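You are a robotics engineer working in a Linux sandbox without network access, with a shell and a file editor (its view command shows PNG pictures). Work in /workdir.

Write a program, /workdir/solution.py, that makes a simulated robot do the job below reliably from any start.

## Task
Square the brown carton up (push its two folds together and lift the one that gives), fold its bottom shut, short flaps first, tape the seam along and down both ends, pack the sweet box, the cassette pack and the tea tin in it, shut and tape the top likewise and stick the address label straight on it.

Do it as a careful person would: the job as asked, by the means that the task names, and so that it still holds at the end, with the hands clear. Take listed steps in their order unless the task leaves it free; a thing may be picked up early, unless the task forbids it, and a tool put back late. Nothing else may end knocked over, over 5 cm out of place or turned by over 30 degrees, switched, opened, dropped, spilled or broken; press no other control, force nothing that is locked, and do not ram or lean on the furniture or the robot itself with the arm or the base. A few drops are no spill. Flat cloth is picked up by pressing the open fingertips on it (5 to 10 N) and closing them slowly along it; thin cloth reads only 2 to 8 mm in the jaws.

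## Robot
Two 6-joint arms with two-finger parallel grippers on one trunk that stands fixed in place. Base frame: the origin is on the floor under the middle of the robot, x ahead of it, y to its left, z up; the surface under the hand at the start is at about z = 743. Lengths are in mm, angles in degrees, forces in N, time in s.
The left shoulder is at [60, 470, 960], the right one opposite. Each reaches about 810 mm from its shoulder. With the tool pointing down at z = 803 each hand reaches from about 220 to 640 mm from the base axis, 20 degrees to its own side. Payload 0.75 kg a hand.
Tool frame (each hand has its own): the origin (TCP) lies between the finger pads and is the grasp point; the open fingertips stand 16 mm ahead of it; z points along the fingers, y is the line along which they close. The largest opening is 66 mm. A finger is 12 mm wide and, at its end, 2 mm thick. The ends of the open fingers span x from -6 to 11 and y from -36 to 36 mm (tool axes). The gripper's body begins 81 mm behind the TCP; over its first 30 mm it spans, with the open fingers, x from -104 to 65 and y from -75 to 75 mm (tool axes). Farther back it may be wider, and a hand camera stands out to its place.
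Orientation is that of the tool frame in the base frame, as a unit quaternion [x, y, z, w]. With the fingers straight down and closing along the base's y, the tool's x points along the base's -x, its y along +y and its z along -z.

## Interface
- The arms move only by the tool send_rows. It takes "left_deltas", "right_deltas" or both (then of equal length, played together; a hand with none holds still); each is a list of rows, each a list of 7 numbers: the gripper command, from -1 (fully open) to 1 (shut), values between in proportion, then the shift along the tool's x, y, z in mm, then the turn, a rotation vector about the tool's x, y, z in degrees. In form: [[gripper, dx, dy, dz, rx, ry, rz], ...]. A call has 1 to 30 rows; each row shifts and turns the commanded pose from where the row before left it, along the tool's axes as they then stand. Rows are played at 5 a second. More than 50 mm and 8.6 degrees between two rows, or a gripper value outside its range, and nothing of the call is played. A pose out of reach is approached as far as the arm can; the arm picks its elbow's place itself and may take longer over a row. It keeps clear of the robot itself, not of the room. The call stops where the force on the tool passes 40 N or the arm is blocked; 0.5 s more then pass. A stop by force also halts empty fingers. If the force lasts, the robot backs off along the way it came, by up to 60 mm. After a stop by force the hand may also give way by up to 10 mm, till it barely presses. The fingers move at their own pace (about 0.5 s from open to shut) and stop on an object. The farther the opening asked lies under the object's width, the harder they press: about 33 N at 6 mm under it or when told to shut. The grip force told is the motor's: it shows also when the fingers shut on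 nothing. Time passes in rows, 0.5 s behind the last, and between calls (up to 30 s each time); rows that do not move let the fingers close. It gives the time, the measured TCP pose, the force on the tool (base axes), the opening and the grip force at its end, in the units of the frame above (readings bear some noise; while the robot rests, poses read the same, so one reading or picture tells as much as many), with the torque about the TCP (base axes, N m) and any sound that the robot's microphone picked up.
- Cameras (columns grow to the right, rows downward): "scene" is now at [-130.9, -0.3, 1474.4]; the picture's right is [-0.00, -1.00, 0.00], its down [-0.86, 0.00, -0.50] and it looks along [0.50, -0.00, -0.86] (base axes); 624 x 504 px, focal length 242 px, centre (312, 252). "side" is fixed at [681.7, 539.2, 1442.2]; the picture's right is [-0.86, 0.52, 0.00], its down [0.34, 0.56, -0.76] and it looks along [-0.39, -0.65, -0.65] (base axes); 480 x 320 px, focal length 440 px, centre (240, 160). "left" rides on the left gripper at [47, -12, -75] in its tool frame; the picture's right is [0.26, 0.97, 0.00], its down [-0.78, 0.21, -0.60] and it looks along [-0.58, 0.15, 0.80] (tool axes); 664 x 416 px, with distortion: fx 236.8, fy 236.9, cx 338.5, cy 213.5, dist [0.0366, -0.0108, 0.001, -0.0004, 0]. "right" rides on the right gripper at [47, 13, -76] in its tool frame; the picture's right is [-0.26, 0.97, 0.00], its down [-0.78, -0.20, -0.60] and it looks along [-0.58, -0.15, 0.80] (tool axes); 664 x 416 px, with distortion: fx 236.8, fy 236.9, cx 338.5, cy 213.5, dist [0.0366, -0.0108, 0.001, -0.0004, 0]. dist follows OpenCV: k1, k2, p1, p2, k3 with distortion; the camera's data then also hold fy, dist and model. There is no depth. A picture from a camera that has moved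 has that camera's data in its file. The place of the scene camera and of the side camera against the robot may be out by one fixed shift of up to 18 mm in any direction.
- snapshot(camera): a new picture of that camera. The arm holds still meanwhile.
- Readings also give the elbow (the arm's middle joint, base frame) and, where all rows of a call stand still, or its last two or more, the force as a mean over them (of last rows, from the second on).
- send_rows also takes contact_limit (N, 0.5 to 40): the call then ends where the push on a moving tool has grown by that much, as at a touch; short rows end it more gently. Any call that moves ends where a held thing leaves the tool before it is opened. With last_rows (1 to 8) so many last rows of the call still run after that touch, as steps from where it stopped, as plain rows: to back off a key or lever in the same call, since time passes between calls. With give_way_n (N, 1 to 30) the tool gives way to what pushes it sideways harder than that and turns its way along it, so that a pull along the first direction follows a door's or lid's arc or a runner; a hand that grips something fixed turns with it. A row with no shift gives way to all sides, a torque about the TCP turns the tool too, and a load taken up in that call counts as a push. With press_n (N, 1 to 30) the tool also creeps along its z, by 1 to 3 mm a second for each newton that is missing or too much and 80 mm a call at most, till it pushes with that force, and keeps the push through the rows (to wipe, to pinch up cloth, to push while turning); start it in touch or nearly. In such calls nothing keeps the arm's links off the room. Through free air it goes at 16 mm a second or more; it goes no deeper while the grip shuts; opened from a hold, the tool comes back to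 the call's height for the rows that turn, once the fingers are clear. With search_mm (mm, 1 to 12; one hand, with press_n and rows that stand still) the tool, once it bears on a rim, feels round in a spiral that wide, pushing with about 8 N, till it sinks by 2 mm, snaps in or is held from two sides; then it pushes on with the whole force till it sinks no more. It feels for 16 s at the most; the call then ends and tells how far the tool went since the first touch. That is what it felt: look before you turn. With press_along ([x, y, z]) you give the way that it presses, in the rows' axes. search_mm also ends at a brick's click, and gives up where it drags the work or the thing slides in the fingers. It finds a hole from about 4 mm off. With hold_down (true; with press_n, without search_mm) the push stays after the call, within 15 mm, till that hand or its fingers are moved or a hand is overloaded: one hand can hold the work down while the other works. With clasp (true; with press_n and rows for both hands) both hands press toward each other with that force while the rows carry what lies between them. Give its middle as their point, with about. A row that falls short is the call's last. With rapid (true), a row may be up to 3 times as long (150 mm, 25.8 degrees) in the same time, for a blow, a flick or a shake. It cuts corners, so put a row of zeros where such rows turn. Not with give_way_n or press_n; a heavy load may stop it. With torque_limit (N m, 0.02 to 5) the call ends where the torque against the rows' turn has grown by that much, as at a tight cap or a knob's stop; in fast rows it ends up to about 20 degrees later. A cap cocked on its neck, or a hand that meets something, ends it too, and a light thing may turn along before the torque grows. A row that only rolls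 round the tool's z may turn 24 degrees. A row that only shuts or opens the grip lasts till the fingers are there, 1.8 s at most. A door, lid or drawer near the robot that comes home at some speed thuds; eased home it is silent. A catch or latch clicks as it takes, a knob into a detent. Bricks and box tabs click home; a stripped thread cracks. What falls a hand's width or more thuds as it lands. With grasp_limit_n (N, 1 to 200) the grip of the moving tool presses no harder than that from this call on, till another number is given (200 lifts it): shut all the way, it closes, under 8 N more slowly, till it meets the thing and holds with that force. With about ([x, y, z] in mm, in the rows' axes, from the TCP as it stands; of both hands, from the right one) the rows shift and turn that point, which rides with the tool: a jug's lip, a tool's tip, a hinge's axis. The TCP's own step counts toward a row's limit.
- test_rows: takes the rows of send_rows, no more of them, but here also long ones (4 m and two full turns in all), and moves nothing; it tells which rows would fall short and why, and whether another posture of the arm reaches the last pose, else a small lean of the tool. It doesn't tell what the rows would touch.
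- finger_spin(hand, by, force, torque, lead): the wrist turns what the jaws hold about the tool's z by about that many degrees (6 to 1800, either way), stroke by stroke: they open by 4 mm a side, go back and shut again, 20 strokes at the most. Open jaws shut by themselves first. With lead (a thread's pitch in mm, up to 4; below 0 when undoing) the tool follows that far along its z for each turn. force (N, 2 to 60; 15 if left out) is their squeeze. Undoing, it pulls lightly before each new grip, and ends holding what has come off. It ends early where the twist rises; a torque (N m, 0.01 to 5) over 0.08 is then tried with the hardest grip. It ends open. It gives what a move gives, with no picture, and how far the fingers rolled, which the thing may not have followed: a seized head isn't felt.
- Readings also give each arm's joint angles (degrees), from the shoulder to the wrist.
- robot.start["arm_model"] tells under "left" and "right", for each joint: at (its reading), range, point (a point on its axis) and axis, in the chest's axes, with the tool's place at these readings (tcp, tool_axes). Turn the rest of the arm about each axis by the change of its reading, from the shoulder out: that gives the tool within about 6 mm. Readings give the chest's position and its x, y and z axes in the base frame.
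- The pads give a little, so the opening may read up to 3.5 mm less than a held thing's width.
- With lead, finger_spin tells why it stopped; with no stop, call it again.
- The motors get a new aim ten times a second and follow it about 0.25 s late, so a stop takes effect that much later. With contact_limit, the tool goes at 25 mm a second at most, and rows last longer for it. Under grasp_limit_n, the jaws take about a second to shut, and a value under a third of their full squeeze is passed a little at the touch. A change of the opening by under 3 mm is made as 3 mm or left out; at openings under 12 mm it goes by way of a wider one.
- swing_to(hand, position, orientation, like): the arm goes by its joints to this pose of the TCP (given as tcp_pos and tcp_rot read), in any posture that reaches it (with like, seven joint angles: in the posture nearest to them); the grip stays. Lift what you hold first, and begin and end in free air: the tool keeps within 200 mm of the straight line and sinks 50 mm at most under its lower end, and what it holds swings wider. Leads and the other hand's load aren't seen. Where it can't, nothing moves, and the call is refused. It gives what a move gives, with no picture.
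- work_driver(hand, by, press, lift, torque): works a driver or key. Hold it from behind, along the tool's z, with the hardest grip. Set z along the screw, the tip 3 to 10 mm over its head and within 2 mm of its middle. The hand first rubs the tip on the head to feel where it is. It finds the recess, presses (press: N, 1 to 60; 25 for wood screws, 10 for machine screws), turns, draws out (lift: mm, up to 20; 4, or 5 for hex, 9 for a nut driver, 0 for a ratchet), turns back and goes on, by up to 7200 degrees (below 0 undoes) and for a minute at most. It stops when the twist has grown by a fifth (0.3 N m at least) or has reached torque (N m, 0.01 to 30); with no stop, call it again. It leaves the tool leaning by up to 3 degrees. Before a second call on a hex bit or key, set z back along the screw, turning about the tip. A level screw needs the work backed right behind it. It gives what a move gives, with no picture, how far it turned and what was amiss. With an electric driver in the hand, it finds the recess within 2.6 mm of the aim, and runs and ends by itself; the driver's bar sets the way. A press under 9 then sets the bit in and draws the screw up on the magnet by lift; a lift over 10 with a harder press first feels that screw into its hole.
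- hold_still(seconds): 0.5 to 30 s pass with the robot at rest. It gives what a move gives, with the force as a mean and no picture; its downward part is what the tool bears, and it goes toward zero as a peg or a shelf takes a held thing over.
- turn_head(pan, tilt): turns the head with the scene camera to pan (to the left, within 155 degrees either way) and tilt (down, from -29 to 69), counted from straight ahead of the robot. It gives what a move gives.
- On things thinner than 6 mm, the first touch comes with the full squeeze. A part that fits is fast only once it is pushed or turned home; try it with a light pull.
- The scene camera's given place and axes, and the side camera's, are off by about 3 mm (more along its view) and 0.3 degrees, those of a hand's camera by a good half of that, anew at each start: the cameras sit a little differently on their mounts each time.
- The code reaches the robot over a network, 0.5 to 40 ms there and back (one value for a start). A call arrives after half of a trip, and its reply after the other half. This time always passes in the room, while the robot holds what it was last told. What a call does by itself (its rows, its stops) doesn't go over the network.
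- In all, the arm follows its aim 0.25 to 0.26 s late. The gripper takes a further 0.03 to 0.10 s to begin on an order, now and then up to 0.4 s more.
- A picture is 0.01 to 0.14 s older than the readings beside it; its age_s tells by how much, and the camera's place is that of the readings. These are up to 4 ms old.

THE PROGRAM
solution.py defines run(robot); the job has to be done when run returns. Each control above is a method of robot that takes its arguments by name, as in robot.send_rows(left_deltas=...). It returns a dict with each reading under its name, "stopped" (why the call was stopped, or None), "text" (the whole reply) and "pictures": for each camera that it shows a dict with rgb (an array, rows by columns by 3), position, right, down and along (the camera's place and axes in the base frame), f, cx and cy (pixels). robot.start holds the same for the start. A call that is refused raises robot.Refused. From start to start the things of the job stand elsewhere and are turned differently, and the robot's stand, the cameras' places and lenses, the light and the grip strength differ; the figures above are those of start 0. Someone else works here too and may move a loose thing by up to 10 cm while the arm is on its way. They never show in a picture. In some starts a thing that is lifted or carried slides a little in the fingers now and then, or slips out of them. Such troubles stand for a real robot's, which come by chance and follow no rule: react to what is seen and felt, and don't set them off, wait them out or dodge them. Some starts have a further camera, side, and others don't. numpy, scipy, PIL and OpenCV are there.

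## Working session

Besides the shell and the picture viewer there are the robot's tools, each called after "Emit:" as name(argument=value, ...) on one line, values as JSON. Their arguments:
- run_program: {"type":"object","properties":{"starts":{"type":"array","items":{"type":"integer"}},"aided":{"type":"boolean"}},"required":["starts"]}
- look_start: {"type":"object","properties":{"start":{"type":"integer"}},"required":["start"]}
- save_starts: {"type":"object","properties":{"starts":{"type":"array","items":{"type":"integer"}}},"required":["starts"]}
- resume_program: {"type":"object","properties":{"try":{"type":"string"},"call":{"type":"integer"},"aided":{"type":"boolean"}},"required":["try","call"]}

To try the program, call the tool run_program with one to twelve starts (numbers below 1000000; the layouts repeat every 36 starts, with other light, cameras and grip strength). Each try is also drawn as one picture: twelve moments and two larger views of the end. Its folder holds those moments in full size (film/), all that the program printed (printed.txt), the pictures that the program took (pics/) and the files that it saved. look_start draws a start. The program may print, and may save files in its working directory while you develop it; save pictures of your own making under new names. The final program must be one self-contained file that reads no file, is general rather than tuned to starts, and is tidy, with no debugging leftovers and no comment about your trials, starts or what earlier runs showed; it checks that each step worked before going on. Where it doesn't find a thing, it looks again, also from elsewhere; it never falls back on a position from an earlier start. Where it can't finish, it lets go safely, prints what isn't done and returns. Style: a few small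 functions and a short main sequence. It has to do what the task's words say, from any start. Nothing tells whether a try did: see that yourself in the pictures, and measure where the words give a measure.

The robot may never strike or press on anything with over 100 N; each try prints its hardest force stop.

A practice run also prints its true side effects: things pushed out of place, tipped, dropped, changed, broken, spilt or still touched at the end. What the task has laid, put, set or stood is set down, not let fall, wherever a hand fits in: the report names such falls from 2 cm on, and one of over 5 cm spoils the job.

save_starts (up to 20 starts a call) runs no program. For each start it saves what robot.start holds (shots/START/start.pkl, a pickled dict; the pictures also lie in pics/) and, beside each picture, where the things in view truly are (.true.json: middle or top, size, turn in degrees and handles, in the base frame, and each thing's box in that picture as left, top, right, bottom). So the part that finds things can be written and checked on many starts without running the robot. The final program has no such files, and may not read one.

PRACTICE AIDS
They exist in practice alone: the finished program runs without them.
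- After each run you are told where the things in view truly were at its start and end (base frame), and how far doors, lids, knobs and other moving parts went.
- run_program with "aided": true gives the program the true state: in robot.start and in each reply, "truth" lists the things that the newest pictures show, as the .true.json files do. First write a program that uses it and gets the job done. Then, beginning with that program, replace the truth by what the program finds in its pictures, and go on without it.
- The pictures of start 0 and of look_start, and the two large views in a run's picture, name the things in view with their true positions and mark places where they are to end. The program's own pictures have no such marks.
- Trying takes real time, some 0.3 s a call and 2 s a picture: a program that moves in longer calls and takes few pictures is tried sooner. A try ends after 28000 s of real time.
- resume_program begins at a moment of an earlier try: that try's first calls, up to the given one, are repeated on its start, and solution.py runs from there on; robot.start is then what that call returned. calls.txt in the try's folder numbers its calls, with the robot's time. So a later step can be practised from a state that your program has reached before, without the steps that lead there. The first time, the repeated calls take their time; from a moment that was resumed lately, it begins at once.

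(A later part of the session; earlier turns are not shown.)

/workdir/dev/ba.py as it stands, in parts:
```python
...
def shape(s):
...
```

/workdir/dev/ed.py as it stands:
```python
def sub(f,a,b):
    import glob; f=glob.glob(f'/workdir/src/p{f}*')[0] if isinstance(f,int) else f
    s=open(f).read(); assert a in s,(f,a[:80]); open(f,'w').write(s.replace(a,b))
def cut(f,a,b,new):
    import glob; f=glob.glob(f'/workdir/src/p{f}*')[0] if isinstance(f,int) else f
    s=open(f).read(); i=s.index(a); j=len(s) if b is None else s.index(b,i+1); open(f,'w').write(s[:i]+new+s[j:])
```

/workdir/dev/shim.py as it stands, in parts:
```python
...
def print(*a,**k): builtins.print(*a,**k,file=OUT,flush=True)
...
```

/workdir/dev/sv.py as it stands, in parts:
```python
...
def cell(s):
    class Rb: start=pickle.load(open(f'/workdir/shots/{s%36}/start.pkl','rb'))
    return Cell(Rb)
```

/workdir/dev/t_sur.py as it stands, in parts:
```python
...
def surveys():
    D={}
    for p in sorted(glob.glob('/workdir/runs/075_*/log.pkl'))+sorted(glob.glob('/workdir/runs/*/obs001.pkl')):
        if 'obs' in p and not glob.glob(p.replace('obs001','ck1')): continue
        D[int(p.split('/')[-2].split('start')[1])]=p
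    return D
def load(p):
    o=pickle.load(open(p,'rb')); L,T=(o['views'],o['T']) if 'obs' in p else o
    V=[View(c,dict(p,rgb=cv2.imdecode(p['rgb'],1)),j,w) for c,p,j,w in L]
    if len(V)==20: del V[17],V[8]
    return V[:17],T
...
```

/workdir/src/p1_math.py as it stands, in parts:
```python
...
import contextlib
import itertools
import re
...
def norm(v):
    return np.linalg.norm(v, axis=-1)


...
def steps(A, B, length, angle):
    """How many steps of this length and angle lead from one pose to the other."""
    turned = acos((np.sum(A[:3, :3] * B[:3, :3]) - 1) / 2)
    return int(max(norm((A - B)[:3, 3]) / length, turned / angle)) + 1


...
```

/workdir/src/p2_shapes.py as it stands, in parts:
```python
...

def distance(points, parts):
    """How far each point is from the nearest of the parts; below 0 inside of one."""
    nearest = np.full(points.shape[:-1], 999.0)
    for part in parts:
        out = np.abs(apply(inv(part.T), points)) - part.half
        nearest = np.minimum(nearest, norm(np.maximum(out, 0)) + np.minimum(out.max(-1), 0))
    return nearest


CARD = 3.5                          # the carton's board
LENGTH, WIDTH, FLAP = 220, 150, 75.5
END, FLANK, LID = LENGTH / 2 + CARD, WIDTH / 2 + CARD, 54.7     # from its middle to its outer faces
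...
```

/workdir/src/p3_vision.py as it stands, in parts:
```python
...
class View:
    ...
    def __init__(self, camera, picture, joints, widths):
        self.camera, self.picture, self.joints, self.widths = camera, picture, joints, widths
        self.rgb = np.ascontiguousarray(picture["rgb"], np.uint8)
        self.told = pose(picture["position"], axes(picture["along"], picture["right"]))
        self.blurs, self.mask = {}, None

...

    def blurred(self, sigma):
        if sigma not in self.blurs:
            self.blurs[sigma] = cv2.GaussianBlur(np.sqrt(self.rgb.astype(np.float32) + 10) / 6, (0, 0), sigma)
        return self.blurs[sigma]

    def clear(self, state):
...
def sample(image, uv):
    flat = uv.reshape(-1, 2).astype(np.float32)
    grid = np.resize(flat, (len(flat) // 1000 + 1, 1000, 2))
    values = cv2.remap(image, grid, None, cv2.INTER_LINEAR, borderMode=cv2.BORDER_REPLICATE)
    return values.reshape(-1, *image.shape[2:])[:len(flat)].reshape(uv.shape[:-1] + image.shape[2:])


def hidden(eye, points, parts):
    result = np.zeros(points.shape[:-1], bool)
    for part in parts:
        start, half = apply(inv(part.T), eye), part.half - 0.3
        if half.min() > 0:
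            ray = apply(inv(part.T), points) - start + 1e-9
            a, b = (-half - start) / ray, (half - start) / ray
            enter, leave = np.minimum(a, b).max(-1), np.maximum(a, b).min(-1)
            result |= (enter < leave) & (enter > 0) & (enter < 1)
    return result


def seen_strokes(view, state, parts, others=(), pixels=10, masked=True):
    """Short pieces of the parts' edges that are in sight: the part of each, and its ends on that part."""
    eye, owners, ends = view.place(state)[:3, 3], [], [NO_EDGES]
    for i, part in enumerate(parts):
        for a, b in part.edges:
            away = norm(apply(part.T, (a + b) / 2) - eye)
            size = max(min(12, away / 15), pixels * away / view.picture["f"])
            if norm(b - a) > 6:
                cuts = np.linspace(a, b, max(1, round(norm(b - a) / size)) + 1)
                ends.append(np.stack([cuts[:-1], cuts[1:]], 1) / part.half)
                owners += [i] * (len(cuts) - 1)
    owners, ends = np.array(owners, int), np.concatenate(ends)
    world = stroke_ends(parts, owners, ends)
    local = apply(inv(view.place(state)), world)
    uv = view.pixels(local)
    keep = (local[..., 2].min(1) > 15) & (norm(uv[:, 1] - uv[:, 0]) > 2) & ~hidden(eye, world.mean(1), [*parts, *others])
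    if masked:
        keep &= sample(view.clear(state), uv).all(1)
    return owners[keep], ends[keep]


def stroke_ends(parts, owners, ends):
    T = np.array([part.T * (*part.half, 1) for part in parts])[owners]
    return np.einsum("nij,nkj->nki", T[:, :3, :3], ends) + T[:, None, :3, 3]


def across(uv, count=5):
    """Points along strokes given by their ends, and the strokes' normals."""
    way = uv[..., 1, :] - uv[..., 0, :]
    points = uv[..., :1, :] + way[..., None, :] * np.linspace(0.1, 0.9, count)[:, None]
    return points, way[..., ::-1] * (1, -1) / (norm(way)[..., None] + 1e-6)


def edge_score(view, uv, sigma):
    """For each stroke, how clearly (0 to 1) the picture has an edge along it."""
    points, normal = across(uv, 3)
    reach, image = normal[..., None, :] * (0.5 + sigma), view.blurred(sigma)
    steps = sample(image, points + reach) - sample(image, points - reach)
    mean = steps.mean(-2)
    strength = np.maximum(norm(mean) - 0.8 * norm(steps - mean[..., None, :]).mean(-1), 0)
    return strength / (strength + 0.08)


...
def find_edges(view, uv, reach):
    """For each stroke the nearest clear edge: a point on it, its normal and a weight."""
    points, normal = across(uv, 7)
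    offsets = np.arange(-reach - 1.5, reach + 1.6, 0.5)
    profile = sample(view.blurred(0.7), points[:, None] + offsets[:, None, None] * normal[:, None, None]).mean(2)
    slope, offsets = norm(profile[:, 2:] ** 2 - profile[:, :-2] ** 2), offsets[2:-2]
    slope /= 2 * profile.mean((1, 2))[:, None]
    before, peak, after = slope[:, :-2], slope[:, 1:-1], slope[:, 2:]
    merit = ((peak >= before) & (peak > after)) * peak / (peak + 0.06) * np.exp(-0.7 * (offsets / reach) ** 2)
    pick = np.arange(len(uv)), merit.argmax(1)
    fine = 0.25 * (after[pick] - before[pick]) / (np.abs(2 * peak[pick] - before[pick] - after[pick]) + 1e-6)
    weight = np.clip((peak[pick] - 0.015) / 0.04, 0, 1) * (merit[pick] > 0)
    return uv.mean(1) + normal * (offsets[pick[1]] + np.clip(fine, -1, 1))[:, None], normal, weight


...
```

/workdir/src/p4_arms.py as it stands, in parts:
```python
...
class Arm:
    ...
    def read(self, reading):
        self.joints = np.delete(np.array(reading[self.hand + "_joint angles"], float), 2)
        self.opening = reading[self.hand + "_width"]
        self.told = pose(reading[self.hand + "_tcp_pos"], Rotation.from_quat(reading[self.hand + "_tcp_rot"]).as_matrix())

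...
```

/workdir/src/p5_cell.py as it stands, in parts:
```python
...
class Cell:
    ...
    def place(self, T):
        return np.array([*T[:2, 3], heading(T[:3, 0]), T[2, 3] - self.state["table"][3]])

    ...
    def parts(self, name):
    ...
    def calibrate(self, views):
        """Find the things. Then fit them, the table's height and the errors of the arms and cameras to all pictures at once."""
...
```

```bash
cd /workdir && cat src/p8_steps.py src/p9_main.py; cat mk; cat dev/harness.py; cat dev/dog.py
```

```text
# ---------------------------------------------------------------- the steps of the job


def moved(path, shift):
    return {leg: [aim._replace(T=shift @ aim.T) for aim in aims] for leg, aims in path.items()}


def both(paths, hands=SIDE):
    """The same kind of path for either hand."""
    return {hand: lambda T, hand=hand: paths(T, hand) for hand in hands}


class Job:
    def __init__(self, robot):
        self.cell = Cell(robot)
        self.arms, self.state = self.cell.arms, self.cell.state

    def reach(self, hand, paths, but, above=0, alone=False):
        """Choose a path and take the hand to its start, or so high above it. If it works alone, the other one makes way."""
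        rating, postures, path = self.arms.choose(hand, paths, self.cell.obstacles("table", *but), self.arms[hand].load)
        if rating < -6:
            raise Failed(f"the {hand} hand does not get at the {but[0]}")
        if alone and self.arms.room(hand, postures, [])[0].min() < MARGIN:
            self.park(OTHER[hand])
        self.arms.travel(hand, shifted(hand, postures[0], UP * above), next(iter(path.values()))[0].width)
        return path

    def approach(self, name, above=0, **ways):
        """Take the hands to a thing and look at it from there. Each way gives a hand's paths for a pose of the thing."""
        for _ in range(3):
            before, paths = self.cell.frame(name), {}
            for hand, way in ways.items():
                paths[hand] = self.reach(hand, way(before), [name], above, not (paths or self.arms[OTHER[hand]].force.any()))
            self.cell.locate(name, *ways)
            if steps(before, self.cell.frame(name), 12, 5) == 1:
                return {hand: moved(path, self.cell.frame(name) @ inv(before)) for hand, path in paths.items()}
        raise Failed(f"the {name} is not where it was seen")

    def ground(self, paths):
        """Feel for what lies under the fingertips. Gives the paths shifted to the height at which each hand meets it."""
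        self.arms.follow(paths, near=10, feel=5)
        return {hand: moved(path, pose(UP * np.clip((self.arms[hand].tool - self.arms[hand].aim)[2, 3], -8, 4))) for hand, path in paths.items()}

    def expect(self, name, place, length=15, angle=6):
        """Check that a thing has come to lie where it was taken."""
        self.state[name] = np.array((*place, 0)[:4], float)
        self.cell.locate(name, *SIDE)
        return steps(self.cell.spot(place), self.cell.spot(self.state[name]), length, angle) == 1

    def rise(self, hand, shift=UP * 80, step=20):
        self.arms.swing(hand, [shifted(hand, self.arms[hand].q, shift * share) for share in (0.4, 1)], step)

    def sink(self, hand, T, way=UP):
        posture = self.arms[hand].posture(T)
        self.arms.swing(hand, [shifted(hand, posture, way * height) for height in (60, 30, 0)], 12)

    def park(self, *hands):
        for hand in hands:
            self.arms.travel(hand, PARK)

    def feel(self, hand):
        """Look how a hand holds its load."""
        self.cell.locate_held(hand)
        return self.arms[hand].load.grip

    def pick(self, hand, name, grip):
        """Lift a thing. The tape gun is held loosely at first, so that its handle comes to lean on the gripper."""
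        top, *_, bottom = self.approach(name, 15 if name in GOODS else 70, **{hand: lambda T: pick_paths(name, T, grip)})[hand]["at"]
        way = (top.T - bottom.T)[:3, 3] / (top.T - bottom.T)[2, 3]
        self.sink(hand, bottom.T, way)
        self.arms.grip(hand, GOODS[name][1] - 15 if name in GOODS else 0, 12)
        self.arms[hand].load = load_of(name, grip if name in GOODS else GUN_HELD)
        self.rise(hand, way * 100, 15)
        if name not in GOODS:
            self.arms.grip(hand, 0)

    def put(self, hand, place):
        """Set down what a hand holds."""
        arm = self.arms[hand]
        name, grip = arm.load[:2]

        def resting(grip):
            return self.cell.spot(place) @ (pose(grip[:3, 3], GUN_GRIP[:3, :3]) if name == "tape gun" else grip)

        self.reach(hand, [{"at": [Aim(resting(grip))]}], [name], 65)
        self.sink(hand, raised(resting(self.feel(hand)), -1))
        arm.load, self.state[name], self.cell.toppled[name] = NO_LOAD, np.array((*place, 0)[:4], float), False
        self.arms.grip(hand, jaws_for(name))
        self.rise(hand)
        self.cell.locate(name, hand)

    def shelving(self, name, spot):
        """The best way to take one of the goods to a spot on the plate: its rating, the hand, the grip and the place."""
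        cell, arms = self.cell, self.arms

        def rated(hold, hand, azimuth):
            grip, parts = goods_grip(name, azimuth, *hold), cell.obstacles("table", name)
            places = [(*spot, turned, PLATE_TOP - self.state["table"][3]) for turned in (0, 180, 30, -30, 150, 210)]
            aims = [Aim(raised(cell.spot(place), 12) @ grip, width=66) for place in places]
            putting, place = best_of((arms.rate(hand, {"at": [aim]}, parts, load_of(name, grip))[0], place) for aim, place in zip(aims, places))
            return min(putting, arms.choose(hand, pick_paths(name, cell.frame(name), grip), parts)[0]), name, hand, grip, place

        holds = [[55], [62]] if cell.toppled.get(name) else [[0], [20], [-20], [35], [-35], [38, 0.2], [-30, -0.2]]
        return best_of(itertools.starmap(rated, itertools.product(holds, SIDE, (0, 180))), 6)

    def shelve(self):
        """Move one of the goods to a free spot on the plate: of those that are not there yet, the one that is easiest to get at."""
        places = {name: self.state[name][:2] for name in GOODS if name in self.state}
        waiting = [name for name, place in places.items() if norm(SHELF - place).min() > 30 or self.cell.toppled.get(name)]

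        def free_spot(name):
            return max(SHELF, key=lambda spot: min([70, *[norm(places[other] - spot) for other in places if other != name]]))

        if waiting:
            _, name, hand, grip, place = max((self.shelving(name, free_spot(name)) for name in waiting), key=first)
            self.park(OTHER[hand])
            self.pick(hand, name, grip)
            self.put(hand, place)

    def shove_gun(self, place):
        if steps(self.cell.frame("tape gun"), self.cell.spot(place), 18, 9) > 1:
            paths = self.approach("tape gun", right=lambda G: shove_paths(G, self.cell.spot(place)))
            self.arms.follow(paths, touch=10)
            self.arms.grip("right", 0)
            self.arms.follow(paths, carry=12)
            self.arms.grip("right", 56)
            self.arms.follow(paths, leave=15)
            if not self.expect("tape gun", place, 18, 9):
                raise Failed("the tape gun is not in place")

    def nudge_feeder(self, place):
        def ways(F):
            return nudge_paths(F, min((inv(F) @ self.cell.spot(place))[1, 3], 35))

        if norm(place - self.state["feeder"]) > 15:
            hand = max(SIDE, key=lambda hand: self.arms.choose(hand, ways(self.cell.frame("feeder")), TRUNK)[0])
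            self.arms.follow(self.approach("feeder", **{hand: ways}), touch=12, carry=5, leave=15)
            self.expect("feeder", place)

    def drag(self, place):
        """Draw the flat carton to where it can be squared, and turn it there."""
        goal = self.cell.spot(place)
        for _ in range(4):
            if steps(self.floor(), goal, 14, 5) == 1:
                return
            halfway = unturned(self.floor(), goal)
            hands, end = (["right"], halfway) if steps(self.floor(), halfway, 30, 1) > 1 else (SIDE, goal)
            beyond = end @ turn(UP * 3 * np.sign(round(rotvec(inv(self.floor()) @ end)[2])))
            paths = self.approach("carton", **both(lambda _, hand: drag_paths(self.floor(), beyond, hand, end is halfway), hands))
            self.arms.follow(self.ground(paths), carry=8, leave=15)
            self.expect("carton", (*end[:2, 3], heading(end[:3, 0])))
        if steps(self.floor(), goal, 25, 8) > 1:
            raise Failed("the carton does not follow the fingers")

    def floor(self):
        return self.cell.spot(self.state["carton"])

    def square(self):
        arms, state = self.arms, self.state

        def span():
            return norm(np.subtract(*[apply(arms[hand].tool, paths[hand]["pop"][0].point) for hand in SIDE]))

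        for grasp in ((14, 13), (14, 15), (17, 11), (17, 14)):
            paths = self.ground(self.approach("carton", **both(lambda _, hand: square_paths(self.floor(), hand, *grasp, state["square"][0]))))
            arms.follow(paths, touch=6)
            flat = span()
            arms.follow(paths, pop=8, start=10)
            if span() < flat - 9 or state["square"][0] > 15:
                break
            arms.move(10, **{hand: (path["near"] + path["touch"] + path["start"])[::-1] for hand, path in paths.items()})
        else:
            raise Failed("neither fold gives")
        state["square"][0] = 89
        arms.follow(paths, lift=12, press=4, leave=20, over=10)
        arms.wait(8)
        arms.follow(paths, back=10)
        self.cell.locate("carton", *SIDE)
        if abs(state["square"][0] - 90) > 12:
            raise Failed("the carton does not stay square")

    def roll(self, angle, place):
        """Stand the carton up by a quarter turn, or turn it over."""
        paths = self.approach("carton", **both(lambda B, hand: roll_paths(B, self.cell.spot(place), angle, hand)))
        self.arms.follow(paths, touch=12, carry=22, leave=12)
        self.cell.lying, self.cell.flipped, self.cell.taped, self.state["flaps"] = False, angle == -180, False, np.zeros(4)
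        self.expect("carton", place)

    def slide(self, place):
        """Take the standing carton to a place, unless it is there."""
        goal = self.cell.spot(place)
        for _ in range(3):
            if steps(self.floor(), goal, 17, 6) > 1:
                paths = self.approach("carton", **both(lambda B, hand: slide_paths([B, goal @ inv(self.floor()) @ B], hand)))
                self.arms.follow(paths, touch=12, carry=20, leave=12)
                self.expect("carton", place)
        if steps(self.floor(), goal, 35, 12) > 1:
            raise Failed("the carton does not follow the hands")

    def check_flaps(self, flaps, angles, share):
        before = self.state["flaps"].copy()
        self.state["flaps"][flaps] = angles
        self.cell.locate("carton", *SIDE)
        self.cell.track_flaps(self.cell.views, before)
        if (self.state["flaps"][flaps] / angles).min() < share:
            raise Failed("the flaps do not stay folded")

    def fold(self, ways):
        """Both hands fold some flaps and hold them for the card to set."""
        paths = self.approach("carton", **both(lambda B, hand: ways(B, hand, self.state["flaps"])))
        self.arms.follow(paths, fold=10)
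        self.arms.wait(3)
        return paths

    def bend(self, place, ways, flaps, angles):
        """Fold some flaps so that they come to rest at about these angles."""
        self.slide(place)
        self.arms.follow(self.fold(ways), leave=15)
        self.check_flaps(flaps, angles, 0.6)

    def shut(self):
        """Fold the long flaps. The left hand takes both of them over and stays on the seam."""
        if not self.cell.taped:
            self.arms.move(15, left=self.fold(fold_paths)["left"]["leave"])
            self.check_flaps(LONG, (88, 45), 0.5)
        self.arms.follow(self.approach("carton", left=lambda B: [hold_path(B)]), hold=10)
        self.rise("right")
        self.check_flaps(LONG, 88, 0.85)

    def bring(self, name, grip, path):
        """The right hand fetches a thing to the start of its path on the carton. Gives that path for the thing as it is held."""
        self.pick("right", name, grip)
        self.approach("carton", right=lambda B: [path(B, self.arms["right"].load.grip)])
        return path(self.cell.frame("carton"), self.feel("right"))

    def tape(self, place, rest):
        """Shut the long flaps, run the gun up one end, along the seam and down the other end, and lay it down."""
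        cell, self.state["flaps"][LONG] = self.cell, np.minimum(self.state["flaps"][LONG], 48)
        self.slide(place)
        self.shut()
        paths = {"right": self.attempt(["right"], self.bring, "tape gun", GUN_GRIP, tape_path), "left": hold_path(cell.frame("carton"))}
        self.arms.follow(paths, press=10, near=10, up=5, aside=12, along=7, down=4, cut=8)
        self.attempt(["right"], self.lay_down, rest)
        self.rise("left")
        cell.taped, self.state["square"][0] = True, 90
        self.approach("carton", **both(look_paths))
        gaps = cell.tape_gaps()
        cell.taped = (gaps < END).sum() < 85
        if len(gaps):
            raise Flawed("the tape has gaps") if cell.taped else Failed("the tape does not stick")

    def lay_down(self, place):
        if not self.arms["right"].load.name:
            self.pick("right", "tape gun", GUN_GRIP)
        self.put("right", place)

    def pack(self, place, name):
        arms, cell = self.arms, self.cell
        if not self.packed(name):
            self.shelve()
            self.slide(place)
            self.park("left")
            B, parts = cell.frame("carton"), cell.obstacles("table", "carton")
            _, grip = best_of((arms.rate("right", pack_path(B, name, grip), parts)[0], grip) for grip in packing_grips(name))
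            paths = {"right": self.bring(name, grip, lambda B, grip: pack_path(B, name, grip))}
            arms.follow(paths, lower=12)
            T, arms["right"].load = cell.frame(name), NO_LOAD
            self.state[name] = np.array([*T[:2, 3], heading(T[:3, 0]), 8])
            arms.grip("right", GOODS[name][1] + 8)
            arms.follow(paths, leave=20)
            cell.locate(name, "right")
        if not self.packed(name):
            raise Lost(name)
        del self.state[name]

    def packed(self, name):
        return (np.abs(apply(inv(self.cell.frame("carton")), self.cell.frame(name)[:3, 3]))[:2] < HINGE).all()

    def label(self, plan):
        """One hand peels the label and lays it on a long flap; the other one presses it on."""
        arms, cell = self.arms, self.cell
        _, R, (hand, other), L = plan.labelling(cell.frame("carton"))
        paths = self.approach("feeder", **{hand: lambda F: [peel_path(F, R)]})
        arms.follow(paths, near=6, touch=6)
        arms.grip(hand, 0)
        arms.follow(paths, lift=6)
        paths = self.approach("carton", **{hand: lambda B: [lay_path(B @ L, R)]})
        self.state["label"] = cell.place(cell.frame("feeder") @ OFFERED)
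        if cell.score(cell.views, "label")[0] > 0.4:
            raise Failed("the label stays on its feeder")
        self.state["label"] = cell.place(cell.frame("carton") @ L)
        arms.follow(paths, lay=7)
        paths[other] = self.reach(other, smooth_paths(cell.frame("label")), ["carton"])
        arms.follow(paths, press=8, leave=6, dab=8)

    def check_label(self):
        self.approach("carton", **both(look_paths))
        found = self.cell.track(self.cell.views, "label") > 0.25
        if not (found and self.packed("label") and abs(wrap(self.state["label"][2] - self.state["carton"][2], 90)) < 6):
            raise Failed("the label is not straight on the carton")

    def let_go(self, hands):
        """Get the hands clear and put back what they hold, as far as that goes."""
        def put_back(hand):
            if self.arms[hand].load.name:
                self.put(hand, self.state[self.arms[hand].load.name])

        for action, hand in itertools.product((self.arms.ease, self.rise, put_back, self.park), hands):
            with contextlib.suppress(Failed):
                action(hand)

    def attempt(self, hands, step, *arguments):
        """Try a step a few times. After a failure these hands get clear, and what is lost is looked for."""
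        for tries_left in (3, 2, 1, 0):
            try:
                return step(*arguments)
            except Failed as failure:
                self.let_go(hands)
                if not tries_left:
                    raise
                if isinstance(failure, Lost):
                    self.cell.recover(failure.name, "right")
# ---------------------------------------------------------------- the job


def sequence(job):
    """The steps in their order: what each is for, and how it is done."""
    yield "finding the things", job.cell.survey
    plan = Plan(job.cell)
    for _ in range(len(GOODS) + 1):
        yield "making room", job.shelve
    yield "making room", job.shove_gun, plan.gun
    yield "making room", job.nudge_feeder, plan.feeder
    yield "making room", job.drag, plan.square
    yield "squaring the carton", job.square
    yield "standing it up", job.roll, -90, plan.square
    yield "shutting its bottom", job.bend, plan.square, tuck_paths, SHORT, 90
    yield "taping its bottom", job.tape, plan.tape, plan.gun
    yield "turning it over", job.slide, plan.square
    yield "turning it over", job.roll, -180, plan.square
    yield "spreading its flaps", job.bend, plan.tape, flare_paths, LONG, -60
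    for name in GOODS:
        yield f"packing the {name}", job.pack, plan.tape, name
    yield "shutting its top", job.bend, plan.tape, shut_paths, [*SHORT, FAR], (88, 88, 40)
    yield "taping its top", job.tape, plan.tape, plan.gun
    yield "putting the tape gun back", job.shove_gun, plan.home["tape gun"]
    yield "labelling it", job.slide, plan.label_place()
    yield "labelling it", job.label, plan
    yield "labelling it", job.check_label
    yield "taking the hands away", job.park, *SIDE


def run(robot):
    job = Job(robot)
    for purpose, *step in sequence(job):
        try:
            job.attempt(SIDE, *step)
        except Flawed as flaw:
            print(f"Not done well: {purpose} ({flaw}).")
        except Failed as failure:
            print(f"Not done: {purpose}, and all that follows it ({failure}).")
            return
#!/usr/bin/env python3
# mk [TRUTH=2 VERB=1 STOP=99 DOG=3600 CK=runs/x/ck5.pkl X=extra.py]
import sys,glob,base64,pickle,subprocess
o=dict(TRUTH=0,VERB=0,STOP=99,DOG=4000,CK='',MARK='',FILM='',MAXF=3,EVERY=1,X=''); o.update(a.split('=') for a in sys.argv[1:])
R=lambda f:open(f if f[0]=='/' else '/workdir/'+f).read()
src='\n\n'.join(open(f).read() for f in sorted(glob.glob('/workdir/src/p*.py')))
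src+='\n'+R('dev/dog.py').replace('900',str(o['DOG']))+R('dev/shim.py')+R('dev/truth.py')+R('dev/harness.py')
src+=f"\nTRUTH,VERB,STOP={o['TRUTH']},{o['VERB']},{o['STOP']}\nMARK,FILM,MAXF=[{o['MARK']}],[{o['FILM']}],{o['MAXF']}\nEVERY={o['EVERY']}\nCK=None\n"
if o['CK']:
    b=open(o['CK'],'rb').read(); src+=f"CK=pickle.loads(base64.b64decode({base64.b64encode(b)}))\n"; print('resume at call',pickle.loads(b)['n'])
if o['X']: src+=R(o['X'])
open('/workdir/solution.py','w').write(src); compile(src,'s','exec'); subprocess.run('date')
import base64,copy
STAMP=[0]; LOG=[]; VIEWS=[]
def fresh(n0): return {k:t for k,t in R.T.items() if t['n']>n0}
def cstate(C): return dict(state=copy.deepcopy(C.state),**{k:copy.deepcopy(v) for k,v in C.__dict__.items() if k not in('state','arms','robot','views')})
_snap=Cell.snap
def snap(C,c):
    v=_snap(C,c); VIEWS.append((c,dict(v.picture,rgb=cv2.imencode('.jpg',v.rgb,[1,96,cv2.IMWRITE_JPEG_SAMPLING_FACTOR,0x111111])[1]),v.joints,v.widths)); return v
Cell.snap=snap
def loads(C): return {h:(C.arms[h].load.name,C.arms[h].load.grip) for h in SIDE}
def keep(**k): LOG.append(0); pickle.dump(dict(k,views=VIEWS[:],step=STAMP[0],call=R.n,loads=loads(J.cell)),open(f'obs{len(LOG):03d}.pkl','wb')); VIEWS.clear()
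_loc,_held,_sur=Cell.locate,Cell.locate_held,Cell.survey
def survey(C):
    _sur(C); keep(kind='survey',T=R.T,after=cstate(C))
    E={n:[(C.state[k]-v)[:3] for k,v in true_state(C,R.T,n).items() if k==n] for n in THINGS}
    print(' dz',f(C.state['table'][3]-R.T['sweet box']['foot_top_z'][0],1),*[n[:4]+f(e) for n,e in E.items() if np.abs(e).max(initial=0)>3.5])
def locate(C,n,*h,**k):
    n0=R.n; VIEWS.clear(); before=cstate(C); trouble=None; out=None
    try: out=_loc(C,n,*h,**k)
    except Failed as e: trouble=e
    T=fresh(n0); ts=true_state(C,T,n) if T else {}; keep(kind='locate',name=n,kw=k,before=before,after=cstate(C),T=T,true=ts)
    E={k:C.state[k]-v for k,v in ts.items()}; bad=any(abs(e[:2 if n=='tea tin' else 4]).max()>(20 if k=='flaps' else 12) for k,e in E.items() if not(k=='flaps' and C.taped)); mv=norm(C.state[n][:2]-before['state'][n][:2])
    if mv>25: print(f'[o{len(LOG)} {n[:4]} moved {mv:.0f}]',end=' ')
    if VERB or bad or trouble: print(f'  o{len(LOG)}',n[:5],*[f(v[:3] if k==n else v) for k,v in ts.items()],*(['err',*map(f,E.values())] if bad and TRUTH<2 else []),trouble or '')
    if TRUTH>1 or TRUTH and (bad or trouble): C.state.update(ts)
    elif trouble: raise trouble
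    return out
def held(C,h):
    n,g=C.arms[h].load[:2]; n0=R.n; VIEWS.clear(); before=cstate(C); _held(C,h); G=C.arms[h].load.grip; T=fresh(n0); t=true_grip(C,T,h,n,G); keep(kind='held',name=n,hand=h,grip=g,got=G,before=before,T=T,true=t)
    p=ROLLER if n=='tape gun' else UP*20; e=apply(inv(G),p)-apply(inv(t),p); d=apply(inv(G),p)-apply(inv(g),p)
    if norm(e)>9 or norm(d)>12: print(f'  o{len(LOG)} held',n[:5],'slid',f(d),'err',f(e),end=' ')
Cell.locate,Cell.locate_held,Cell.survey=locate,held,survey
_rec=Cell.recover
def recover(C,n,h):
    n0=R.n; VIEWS.clear(); before=cstate(C)
    try: _rec(C,n,h)
    finally: T=fresh(n0); t=T.get(TN.get(n,n),{}); keep(kind='seek',name=n,before=before,T=T,true={}); print(f'  o{len(LOG)} sought',n[:5],f(C.state[n]),C.toppled.get(n),*[t.get(k,'') for k in('centre','yaw','tilt')])
Cell.recover=recover
_tg=Cell.tape_gaps
def tg(C):
    g=_tg(C)
    if len(g): print('[gaps',len(g),f(g[[0,-1]]-END),end='] ')
    return g
Cell.tape_gaps=tg
_tf=Cell.track_flaps
def tf(C,V,b):
    a=C.state['flaps'].copy(); _tf(C,V,b)
    if np.abs(a-C.state['flaps']).max()>15: print('[flaps',f(a),f(C.state['flaps']),end='] ')
Cell.track_flaps=tf
def mark(J,*tag):
    x=[R.T.get('left wall',{}).get('now')]; a=J.arms['right']
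    if a.load.name=='tape gun':
        g=true_grip(J.cell,R.T,'right','tape gun',a.load.grip); C=J.cell; B=C.spot(true_state(C,fresh(R.n-1),'carton')['carton'])@inv(J.floor())@C.frame('carton'); x=['rol',f(apply(inv(B)@a.tool@inv(g),ROLLER)-UP*LID),R.T['red tape gun']['tilt'],f(g[:3,3]),a.opening]
    print(' m',*tag,R.n,*[f(R.last[h+'_wrist_force'])+f((J.arms[h].tool-J.arms[h].aim)[:3,3]) for h in SIDE],*x)
Job.mark=mark
_gr=Job.ground
def ground(J,P):
    Q=_gr(J,P); print('g'+f([(Q[h]['feel'][0].T-P[h]['feel'][0].T)[2,3] for h in P]),end=' '); return Q
Job.ground=ground
_lg=Job.let_go
def let_go(J,hs):
    import sys; e=sys.exc_info()[1]; print('FAILED',str(e)[:70],*[fr.name for fr in traceback.extract_tb(e.__traceback__)][1:4]); J.cell.snap('scene'); FAILS.append(0)
    if len(FAILS)>MAXF: raise KeyError('too many failures')
    _lg(J,hs)
Job.let_go=let_go; FAILS=[]
_call=Arms.call; JL=[]
def call(A,c,**k):
    r=_call(A,c,**k)
    for h in SIDE:
        a=A[h]
        if h+'_deltas' in k: JL.append((h,R.n,STAMP[0],a.load.weight,norm(a.force),a.sent,a.joints,a.meant,a.way,False))
    return r
Arms.call=call
_le=Arms.learn
def learn(A,*hs):
    for h in hs: a=A[h]; JL.append((h,R.n,STAMP[0],a.load.weight,norm(a.force),a.sent,a.joints,a.meant,a.way,True))
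    _le(A,*hs)
Arms.learn=learn
_fo=Arms.follow
def follow(A,paths,**legs):
    for k,v in legs.items():
        if STAMP[0] in FILM:
            P={h:p[k] for h,p in paths.items() if k in p}; n=len([*P.values()][0])
            for i in range(0,n,EVERY):
                A.move(v,**{h:p[i:i+EVERY] for h,p in P.items()}); n0=R.n; R.snapshot(camera='side' if SIDECAM else 'scene'); A['right'].load.name or print(*map(f,true_state(J.cell,fresh(n0),'carton').values()),end=''); mark(J,k,i)
            if k=='near': A.learn(*P)
            continue
        _fo(A,paths,**{k:v})
        if STAMP[0] in MARK: mark(J,k)
Arms.follow=follow
_Plan=Plan
def Plan(C):
    global PLAN
    if CK: PLAN=_Plan.__new__(_Plan); PLAN.__dict__.update(CK['plan'],cell=C)
    else: PLAN=_Plan(C); print(' plan',*[f'g{a:.0f}{f(g)} s{b:.0f}{f(q)} t{c:.0f}{f(t)}' for a,g,b,q,c,t in PLAN.log[-1:]])
    return PLAN
_seq=sequence
def sequence(job):
    global J
    J=job; C=job.cell
    if CK:
        C.state.update(CK['cell'].pop('state')); C.__dict__.update(CK['cell']); job.__dict__.update(CK['job'])
        for h in SIDE:
            a=job.arms[h]; a.__dict__.update(CK[h]); a.load=Load(*a.load)
    for i,step in enumerate(_seq(job)):
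        if CK and i<CK['i']: continue
        if i>=STOP: return
        STAMP[0]=i; print(f'{i}:{step[1].__name__}@{R.n+(CK["n"] if CK else 0)}',end=' ')
        if i: pickle.dump(dict(i=i,n=R.n+(CK['n'] if CK else 0),cell=cstate(C),job={k:v for k,v in job.__dict__.items() if k not in('cell','arms','state')},plan={k:v for k,v in PLAN.__dict__.items() if k!='cell'},**{h:{k:tuple(v) if k=='load' else v for k,v in job.arms[h].__dict__.items() if k!='state'} for h in SIDE}),open(f'ck{i}.pkl','wb'))
        yield step
_run=globals().get('run')
def run(robot):
    global R,SIDECAM
    try: robot.snapshot(camera='side'); SIDECAM=True
    except Exception: SIDECAM=False
    R=Rec(robot); R.n=int(SIDECAM); t0=time.process_time()
    try:
        if _run: _run(R)
        else:
            for what,step,*a in sequence(Job(R)): step(*a)
    except Failed as e: print('FAILED',e,[fr.name for fr in traceback.extract_tb(e.__traceback__)][1:])
    except Exception as e: print(repr(e),[(x.name,x.lineno) for x in traceback.extract_tb(e.__traceback__)][-4:])
    R.snapshot(camera='scene'); SIDECAM and R.snapshot(camera='side'); R.turn_head(pan=150,tilt=0); R.snapshot(camera='scene')
    pickle.dump(JL,open('joints.pkl','wb')); print('cpu',round(time.process_time()-t0),'t',R.last.get('t'))
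import threading as _th, os as _os
_dog=_th.Timer(900,lambda:_os._exit(3)); _dog.daemon=True; _dog.start()
```

```bash
cd /workdir && cat dev/ed.py dev/ev.py dev/t_sur.py; ls /tmp/*.py | tail -30; ls /tmp/sv | head -3; ls runs | tail -14
```

```text
def sub(f,a,b):
    import glob; f=glob.glob(f'/workdir/src/p{f}*')[0] if isinstance(f,int) else f
    s=open(f).read(); assert a in s,(f,a[:80]); open(f,'w').write(s.replace(a,b))
def cut(f,a,b,new):
    import glob; f=glob.glob(f'/workdir/src/p{f}*')[0] if isinstance(f,int) else f
    s=open(f).read(); i=s.index(a); j=len(s) if b is None else s.index(b,i+1); open(f,'w').write(s[:i]+new+s[j:])
exec(open('/workdir/dev/sv.py').read())
import copy
def obs(p):
    if not p.endswith('pkl'): r,n=p.split('/'); p=glob.glob(f'/workdir/runs/{r.replace("_","_start")}/obs{int(n):03d}.pkl')[0]
    o=pickle.load(open(p,'rb')); o['id']=p.split('/')[-2].replace('start','')+'/'+str(int(p[-7:-4]))
    if o['kind']=='survey': return o,None,None
    C=cell(0); b=copy.deepcopy(o['before']); C.state.update(b.pop('state')); C.__dict__.update(b)
    if 'lower' in b:
        C.flipped=b['lower']>0; C.taped=o['step'] in(11,20,21) or o['step']==12 and not C.flipped
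        if C.taped or C.flipped: C.state['square'][0]=90
    if o['kind']=='held': o['loads'][o['hand']]=(o['name'],GUN_HELD if o['name']=='tape gun' else o['grip'])
    for h,(n,g) in o['loads'].items(): C.arms[h].load=load_of(n,g) if n else NO_LOAD
    V=[View(c,dict(p,rgb=cv2.imdecode(p['rgb'],1)),j,w) for c,p,j,w in o['views']]
    for h in SIDE: C.arms[h].joints=V[0].joints[h]; C.arms[h].opening=V[0].widths[h]
    return o,C,V
def allobs(pat,kind,names=None):
    for p in sorted(glob.glob(f'/workdir/runs/{pat}*/obs*.pkl')):
        o=pickle.load(open(p,'rb'))
        if o['kind']==kind and (not names or o['name'] in names) and len(o['true']): yield obs(p)
def errs(C,o): return {k:C.state[k]-v for k,v in o['true'].items()}
def why(C,hand,paths,parts,load=NO_LOAD,top=4):
    out=[]
    for i,path in enumerate(paths):
        k,Q=C.arms.rate(hand,path,parts,load); aims=[a for l in path.values() for a in l]; m,r=arm_balls(hand,Q,max(a.width or 0 for a in aims),load.balls); D=distance(m,parts)-r-5
        L=np.minimum(Q-LOWEST,HIGHEST-Q); c={f'q{L.min(0).argmin()+1}@{L.min(1).argmin()}/{len(Q)}':L.min(),f'ball{D.min(0).argmin()}{f(m.reshape(-1,3)[D.argmin()])}':D.min()/2,'low':(m[...,2]-r)[:,:BODY_BALLS].min()-C.state['table'][3],'swing':(90-abs(np.diff(Q[:,3],prepend=Q[0,3])).max())/5,'q5~0':abs(Q[:,4]).min()-5}
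        out.append((k,f'#{i}:'+' '.join(f'{n}={v:.0f}' for n,v in c.items() if v<6)))
    return ' | '.join(s for k,s in sorted(out,reverse=True)[:top])
def layout(s):
    C=cell(s); S=pickle.load(open(f'/workdir/dev/st/L{s}.pkl','rb')); C.state.update(S); C.wood=BROWN; return C
# t_sur.py [starts] : survey on saved pictures (latest run of each start)
exec(open('/workdir/dev/ev.py').read())
def surveys():
    D={}
    for p in sorted(glob.glob('/workdir/runs/075_*/log.pkl'))+sorted(glob.glob('/workdir/runs/*/obs001.pkl')):
        if 'obs' in p and not glob.glob(p.replace('obs001','ck1')): continue
        D[int(p.split('/')[-2].split('start')[1])]=p
    return D
def load(p):
    o=pickle.load(open(p,'rb')); L,T=(o['views'],o['T']) if 'obs' in p else o
    V=[View(c,dict(p,rgb=cv2.imdecode(p['rgb'],1)),j,w) for c,p,j,w in L]
    if len(V)==20: del V[17],V[8]
    return V[:17],T
if __name__=='__main__' and 't_sur' in sys.argv[0]:
    D=surveys(); K=sorted(D); a=sys.argv[1:]
    for s in K[int(a[0][1])::2] if a[0][0]=='h' else map(int,a):
        V,T=load(D[s]); C=cell(s); S=C.state; t0=time.time(); m=C.calibrate(V)
        E={n:err(C,T,n) for n in THINGS}
        print(s,f'met {m:.2f} dz {S["table"][3]-T["sweet box"]["foot_top_z"][0]:.0f}',f([C.score(V,n)[0] for n in THINGS],1),*[n[:4]+f(e) for n,e in E.items() if np.abs(e).max()>4.5],round(time.time()-t0),flush=True)
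/tmp/a.py
/tmp/b.py
/tmp/d.py
/tmp/e.py
/tmp/f.py
/tmp/t.py
/tmp/t10.py
/tmp/t11.py
/tmp/t12.py
/tmp/t2.py
/tmp/t20.py
/tmp/t21.py
/tmp/t22.py
/tmp/t3.py
/tmp/t4.py
/tmp/t5.py
/tmp/t6.py
/tmp/t7.py
/tmp/t8.py
/tmp/t9.py
/tmp/x.py
/tmp/x1.py
0a.pkl
0b.pkl
10a.pkl
107_start57
107_start6
108_start20
108_start21
108_start25
108_start26
108_start28
108_start30
108_start32
108_start34
108_start35
108_start40
108_start48
108_start9
```

```bash
cd /workdir && cat dev/sv.py; cat > /tmp/e.py <<'E'
exec(open('/workdir/dev/ed.py').read())
cut(3,'def hidden(','def seen_strokes','''def hidden(eye, points, parts):
    """Which of the points lie behind one of the parts."""
    rays = np.ascontiguousarray((points.reshape(-1, 3) - eye).T, np.float32)
    result, lengths = np.zeros(rays.shape[1], bool), norm(rays.T)
    for part in (part for part in parts if part.half.min() > 0.3):
        way, R, half = (np.float32(v) for v in (part.T[:3, 3] - eye, part.T[:3, :3].T, part.half - 0.3))
        near = np.flatnonzero(way @ rays > lengths * np.sqrt(way @ way - half @ half)) if norm(way) > norm(half) + 1 else slice(None)
        slope = 1 / (R @ rays[:, near] + 1e-9)
        middle, reach = (R @ way)[:, None] * slope, half[:, None] * np.abs(slope)
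        enter, leave = (middle - reach).max(0), (middle + reach).min(0)
        result[near] |= (enter < leave) & (enter > 0) & (enter < 1)
    return result.reshape(points.shape[:-1])


''')
sub(1,'    return np.linalg.norm(v, axis=-1)','    return np.sqrt(np.einsum("...i,...i", v, v))')
cut(2,'def distance(','CARD = 3.5','''def distance(points, parts):
    """How far each point is from the nearest of the parts; below 0 inside of one."""
    flat = points.reshape(-1, 3).T.copy()
    nearest = np.full(flat.shape[1], 999.0)
    for part in parts:
        out = np.abs(part.T[:3, :3].T @ (flat - part.T[:3, 3:])) - part.half[:, None]
        nearest = np.minimum(nearest, norm(np.maximum(out, 0).T) + np.minimum(out.max(0), 0))
    return nearest.reshape(points.shape[:-1])


''')
E
python3 /tmp/e.py; cat > /tmp/p.py <<'E'
exec(open('/workdir/dev/t_sur.py').read())
import cProfile,pstats,resource
D=surveys(); V,T=load(D[26]); C=cell(26)
pr=cProfile.Profile(); pr.enable(); m=C.calibrate(V); pr.disable()
print(m,resource.getrusage(0).ru_maxrss/1e3)
pstats.Stats(pr).sort_stats('tottime').print_stats(16)
pstats.Stats(pr).sort_stats('cumtime').print_stats(24)
E
OMP_NUM_THREADS=1 timeout 300 python3 /tmp/p.py | cut -c1-130 | grep -v '^$'
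```

```text
import sys; sys.excepthook=lambda t,e,b:print(t.__name__,e,[(x.filename[-12:],x.lineno) for x in __import__("traceback").extract_tb(b,99)][-4:])
import sys,pickle,glob,time
for f in sorted(glob.glob('/workdir/src/p[1-9]*.py')): exec(compile(open(f).read(),f,'exec'))
np.set_printoptions(precision=1,suppress=True,linewidth=200)
def load(s):
    L,T=pickle.load(open(sorted(glob.glob(f'/workdir/runs/07[5-9]_start{s}/log.pkl'))[-1],'rb'))
    return [View(c,dict(p,rgb=cv2.imdecode(p['rgb'],1)),j,w) for c,p,j,w in L],T
def show(view,state,parts,sc=1,crop=None,others=()):
    im=cv2.resize(view.rgb,None,fx=sc,fy=sc,interpolation=cv2.INTER_CUBIC)
    uv=view.project(state,stroke_ends(parts,*seen_strokes(view,state,parts,others)))
    for a,b in (uv+.5)*sc-.5: cv2.line(im,tuple(((a*.7+b*.3)*16).astype(int).tolist()),tuple(((a*.3+b*.7)*16).astype(int).tolist()),(0,255,0),1,cv2.LINE_AA,4)
    return im if crop is None else im[int(crop[1]*sc):int(crop[3]*sc),int(crop[0]*sc):int(crop[2]*sc)]
def sheet(ims,cols,name='a'):
    h,w=max(i.shape[0] for i in ims),max(i.shape[1] for i in ims); W=np.zeros((h*-(-len(ims)//cols),w*cols,3),np.uint8)
    for k,i in enumerate(ims): W[k//cols*h:k//cols*h+i.shape[0],k%cols*w:k%cols*w+i.shape[1]]=i
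    cv2.imwrite(f'/workdir/v/{name}.png',W[...,::-1])
TN={'tape gun':'red tape gun','feeder':'label feeder','carton':'brown carton'}
def tru(T,n):
    t=T.get(TN.get(n,n))
    if t is None: return np.full(3,np.nan)
    return np.array([*(np.array(t['centre']))[:2],t['yaw']])
def err(C,T,n): e=C.state[n][:3]-tru(T,n); e[2]=wrap(e[2],180 if n in GOODS else 360)*(n!='tea tin'); return e
def f(a,d=0): return '('+' '.join(f'{x:.{d}f}' for x in np.ravel(a))+')'
def cell(s):
    class Rb: start=pickle.load(open(f'/workdir/shots/{s%36}/start.pkl','rb'))
    return Cell(Rb)
0.71378607 357.92
         18200918 function calls (18200908 primitive calls) in 36.443 seconds
   Ordered by: internal time
   List reduced from 264 to 16 due to restriction <16>
   ncalls  tottime  percall  cumtime  percall filename:lineno(function)
   376014    4.146    0.000    4.146    0.000 {method 'reduce' of 'numpy.ufunc' objects}
     4156    3.635    0.001    5.253    0.001 /workdir/src/p3_vision.py:65(hidden)
   282922    3.282    0.000    3.415    0.000 /workdir/src/p1_math.py:106(apply)
   704644    2.042    0.000    2.042    0.000 {built-in method numpy._core._multiarray_umath.c_einsum}
    15467    1.954    0.000    1.954    0.000 {remap}
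     1777    1.845    0.001   10.181    0.006 /workdir/src/p3_vision.py:79(seen_strokes)
   290158    1.527    0.000    1.527    0.000 {Rodrigues}
   693066    1.446    0.000    3.180    0.000 /workdir/src/p1_math.py:52(norm)
    23453    1.354    0.000    1.998    0.000 /workdir/src/p3_vision.py:21(pixels)
     1934    1.220    0.001    1.396    0.001 /workdir/src/p3_vision.py:105(across)
     1380    1.054    0.001    5.989    0.004 /workdir/src/p3_vision.py:112(edge_score)
    40658    0.929    0.000    3.100    0.000 /workdir/src/p1_math.py:142(links)
     1191    0.880    0.001   24.990    0.021 /workdir/src/p3_vision.py:177(match)
     9187    0.605    0.000    2.217    0.000 /workdir/src/p3_vision.py:122(likeness)
         18200918 function calls (18200908 primitive calls) in 36.443 seconds
   Ordered by: cumulative time
   List reduced from 264 to 24 due to restriction <24>
   ncalls  tottime  percall  cumtime  percall filename:lineno(function)
        1    0.001    0.001   36.451   36.451 /workdir/src/p5_cell.py:167(calibrate)
       10    0.000    0.000   28.340    2.834 /workdir/src/p5_cell.py:112(find)
      519    0.033    0.000   25.316    0.049 /workdir/src/p5_cell.py:77(score)
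     1191    0.880    0.001   24.990    0.021 /workdir/src/p3_vision.py:177(match)
       10    0.071    0.007   24.142    2.414 /workdir/src/p5_cell.py:83(scan)
     1777    1.845    0.001   10.181    0.006 /workdir/src/p3_vision.py:79(seen_strokes)
       42    0.072    0.002    8.779    0.209 /workdir/src/p3_vision.py:144(fit_edges)
       40    0.001    0.000    8.768    0.219 /workdir/src/p5_cell.py:72(fit)
    21333    0.042    0.000    7.651    0.000 /workdir/src/p3_vision.py:31(project)
     2379    0.111    0.000    6.182    0.003 /workdir/src/p3_vision.py:179(mean_in_sight)
     1380    1.054    0.001    5.989    0.004 /workdir/src/p3_vision.py:112(edge_score)
     4156    3.635    0.001    5.253    0.001 /workdir/src/p3_vision.py:65(hidden)
       10    0.001    0.000    4.197    0.420 /workdir/src/p5_cell.py:100(fit_best)
   376014    4.146    0.000    4.146    0.000 {method 'reduce' of 'numpy.ufunc' objects}
    27442    0.186    0.000    3.826    0.000 /workdir/src/p3_vision.py:13(place)
     1112    0.042    0.000    3.507    0.003 /workdir/src/p3_vision.py:156(misses)
   282922    3.282    0.000    3.415    0.000 /workdir/src/p1_math.py:106(apply)
    24647    0.020    0.000    3.342    0.000 {method 'mean' of 'numpy.ndarray' objects}
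   693066    1.446    0.000    3.180    0.000 /workdir/src/p1_math.py:52(norm)
    40640    0.025    0.000    3.124    0.000 /workdir/src/p1_math.py:152(forward)
    40658    0.929    0.000    3.100    0.000 /workdir/src/p1_math.py:142(links)
    15467    0.088    0.000    2.540    0.000 /workdir/src/p3_vision.py:58(sample)
```

```bash
cd /workdir && cat > /tmp/e.py <<'E'
exec(open('/workdir/dev/ed.py').read())
cut(3,'    eye, owners, ends = view.place(state)','    world = stroke_ends(parts, owners, ends)\n    local','''    eye, edges = view.place(state)[:3, 3], np.concatenate([part.edges / part.half for part in parts])
    owners = np.repeat(range(len(parts)), [len(part.edges) for part in parts])
    world = stroke_ends(parts, owners, edges)
    away, length = norm(world.mean(1) - eye), norm(world[:, 1] - world[:, 0])
    size = np.maximum(np.minimum(12, away / 15), pixels * away / view.picture["f"])
    counts = np.maximum(np.round(length / size), 1).astype(int) * (length > 6)
    edge = np.repeat(range(len(edges)), counts)
    cuts = np.add.outer(np.arange(len(edge)) - (np.cumsum(counts) - counts)[edge], (0, 1)) / counts[edge, None]
    owners, ends = owners[edge], edges[edge, :1] + cuts[..., None] * np.diff(edges, axis=1)[edge]
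''')
sub(3,'''    def blurred(self, sigma):
        if sigma not in self.blurs:
            self.blurs[sigma] = cv2.GaussianBlur(np.sqrt(self.rgb.astype(np.float32) + 10) / 6, (0, 0), sigma)
        return self.blurs[sigma]
''','''    @functools.lru_cache(36)
    def blurred(self, sigma):
        return cv2.GaussianBlur(np.sqrt(self.rgb.astype(np.float32) + 10) / 6, (0, 0), sigma)
''')
sub(3,'self.blurs, self.mask = {}, None','self.mask = None')
sub(1,'import itertools','import functools\nimport itertools')
sub(3,'''    mean = steps.mean(-2)
    strength = np.maximum(norm(mean) - 0.8 * norm(steps - mean[..., None, :]).mean(-1), 0)''','''    mean = steps.mean(0)
    strength = np.maximum(norm(mean) - 0.8 * norm(steps - mean).mean(0), 0)''')
sub(3,'''    points = uv[..., :1, :] + way[..., None, :] * np.linspace(0.1, 0.9, count)[:, None]''','''    points = uv[..., 0, :] + np.multiply.outer(np.linspace(0.1, 0.9, count), way)''')
sub(3,'normal[..., None, :] * (0.5 + sigma)','normal * (0.5 + sigma)')
sub(3,'sample(view.blurred(0.7), points[:, None] + offsets[:, None, None] * normal[:, None, None]).mean(2)','sample(view.blurred(0.7), points[:, :, None] + offsets[:, None] * normal[:, None]).mean(0)')
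E
python3 /tmp/e.py; OMP_NUM_THREADS=1 timeout 300 python3 /tmp/p.py | cut -c1-130 | grep -v '^$' | head -18
```

```text
0.7115252 262.888
         7746757 function calls (7746755 primitive calls) in 21.929 seconds
   Ordered by: internal time
   List reduced from 268 to 16 due to restriction <16>
   ncalls  tottime  percall  cumtime  percall filename:lineno(function)
     4156    3.031    0.001    4.386    0.001 /workdir/src/p3_vision.py:64(hidden)
    73540    2.421    0.000    2.455    0.000 /workdir/src/p1_math.py:107(apply)
   226657    2.108    0.000    2.108    0.000 {method 'reduce' of 'numpy.ufunc' objects}
    15467    1.532    0.000    1.532    0.000 {remap}
   140077    1.383    0.000    1.383    0.000 {built-in method numpy._core._multiarray_umath.c_einsum}
   290158    1.357    0.000    1.357    0.000 {Rodrigues}
    23453    0.994    0.000    1.472    0.000 /workdir/src/p3_vision.py:21(pixels)
    40658    0.822    0.000    2.756    0.000 /workdir/src/p1_math.py:143(links)
     1191    0.706    0.001   15.624    0.013 /workdir/src/p3_vision.py:175(match)
     1934    0.621    0.000    0.797    0.000 /workdir/src/p3_vision.py:103(across)
    13355    0.569    0.000    1.406    0.000 /workdir/src/p3_vision.py:98(stroke_ends)
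     9187    0.531    0.000    1.904    0.000 /workdir/src/p3_vision.py:120(likeness)
   236204    0.433    0.000    0.603    0.000 /workdir/src/p1_math.py:91(pose)
```

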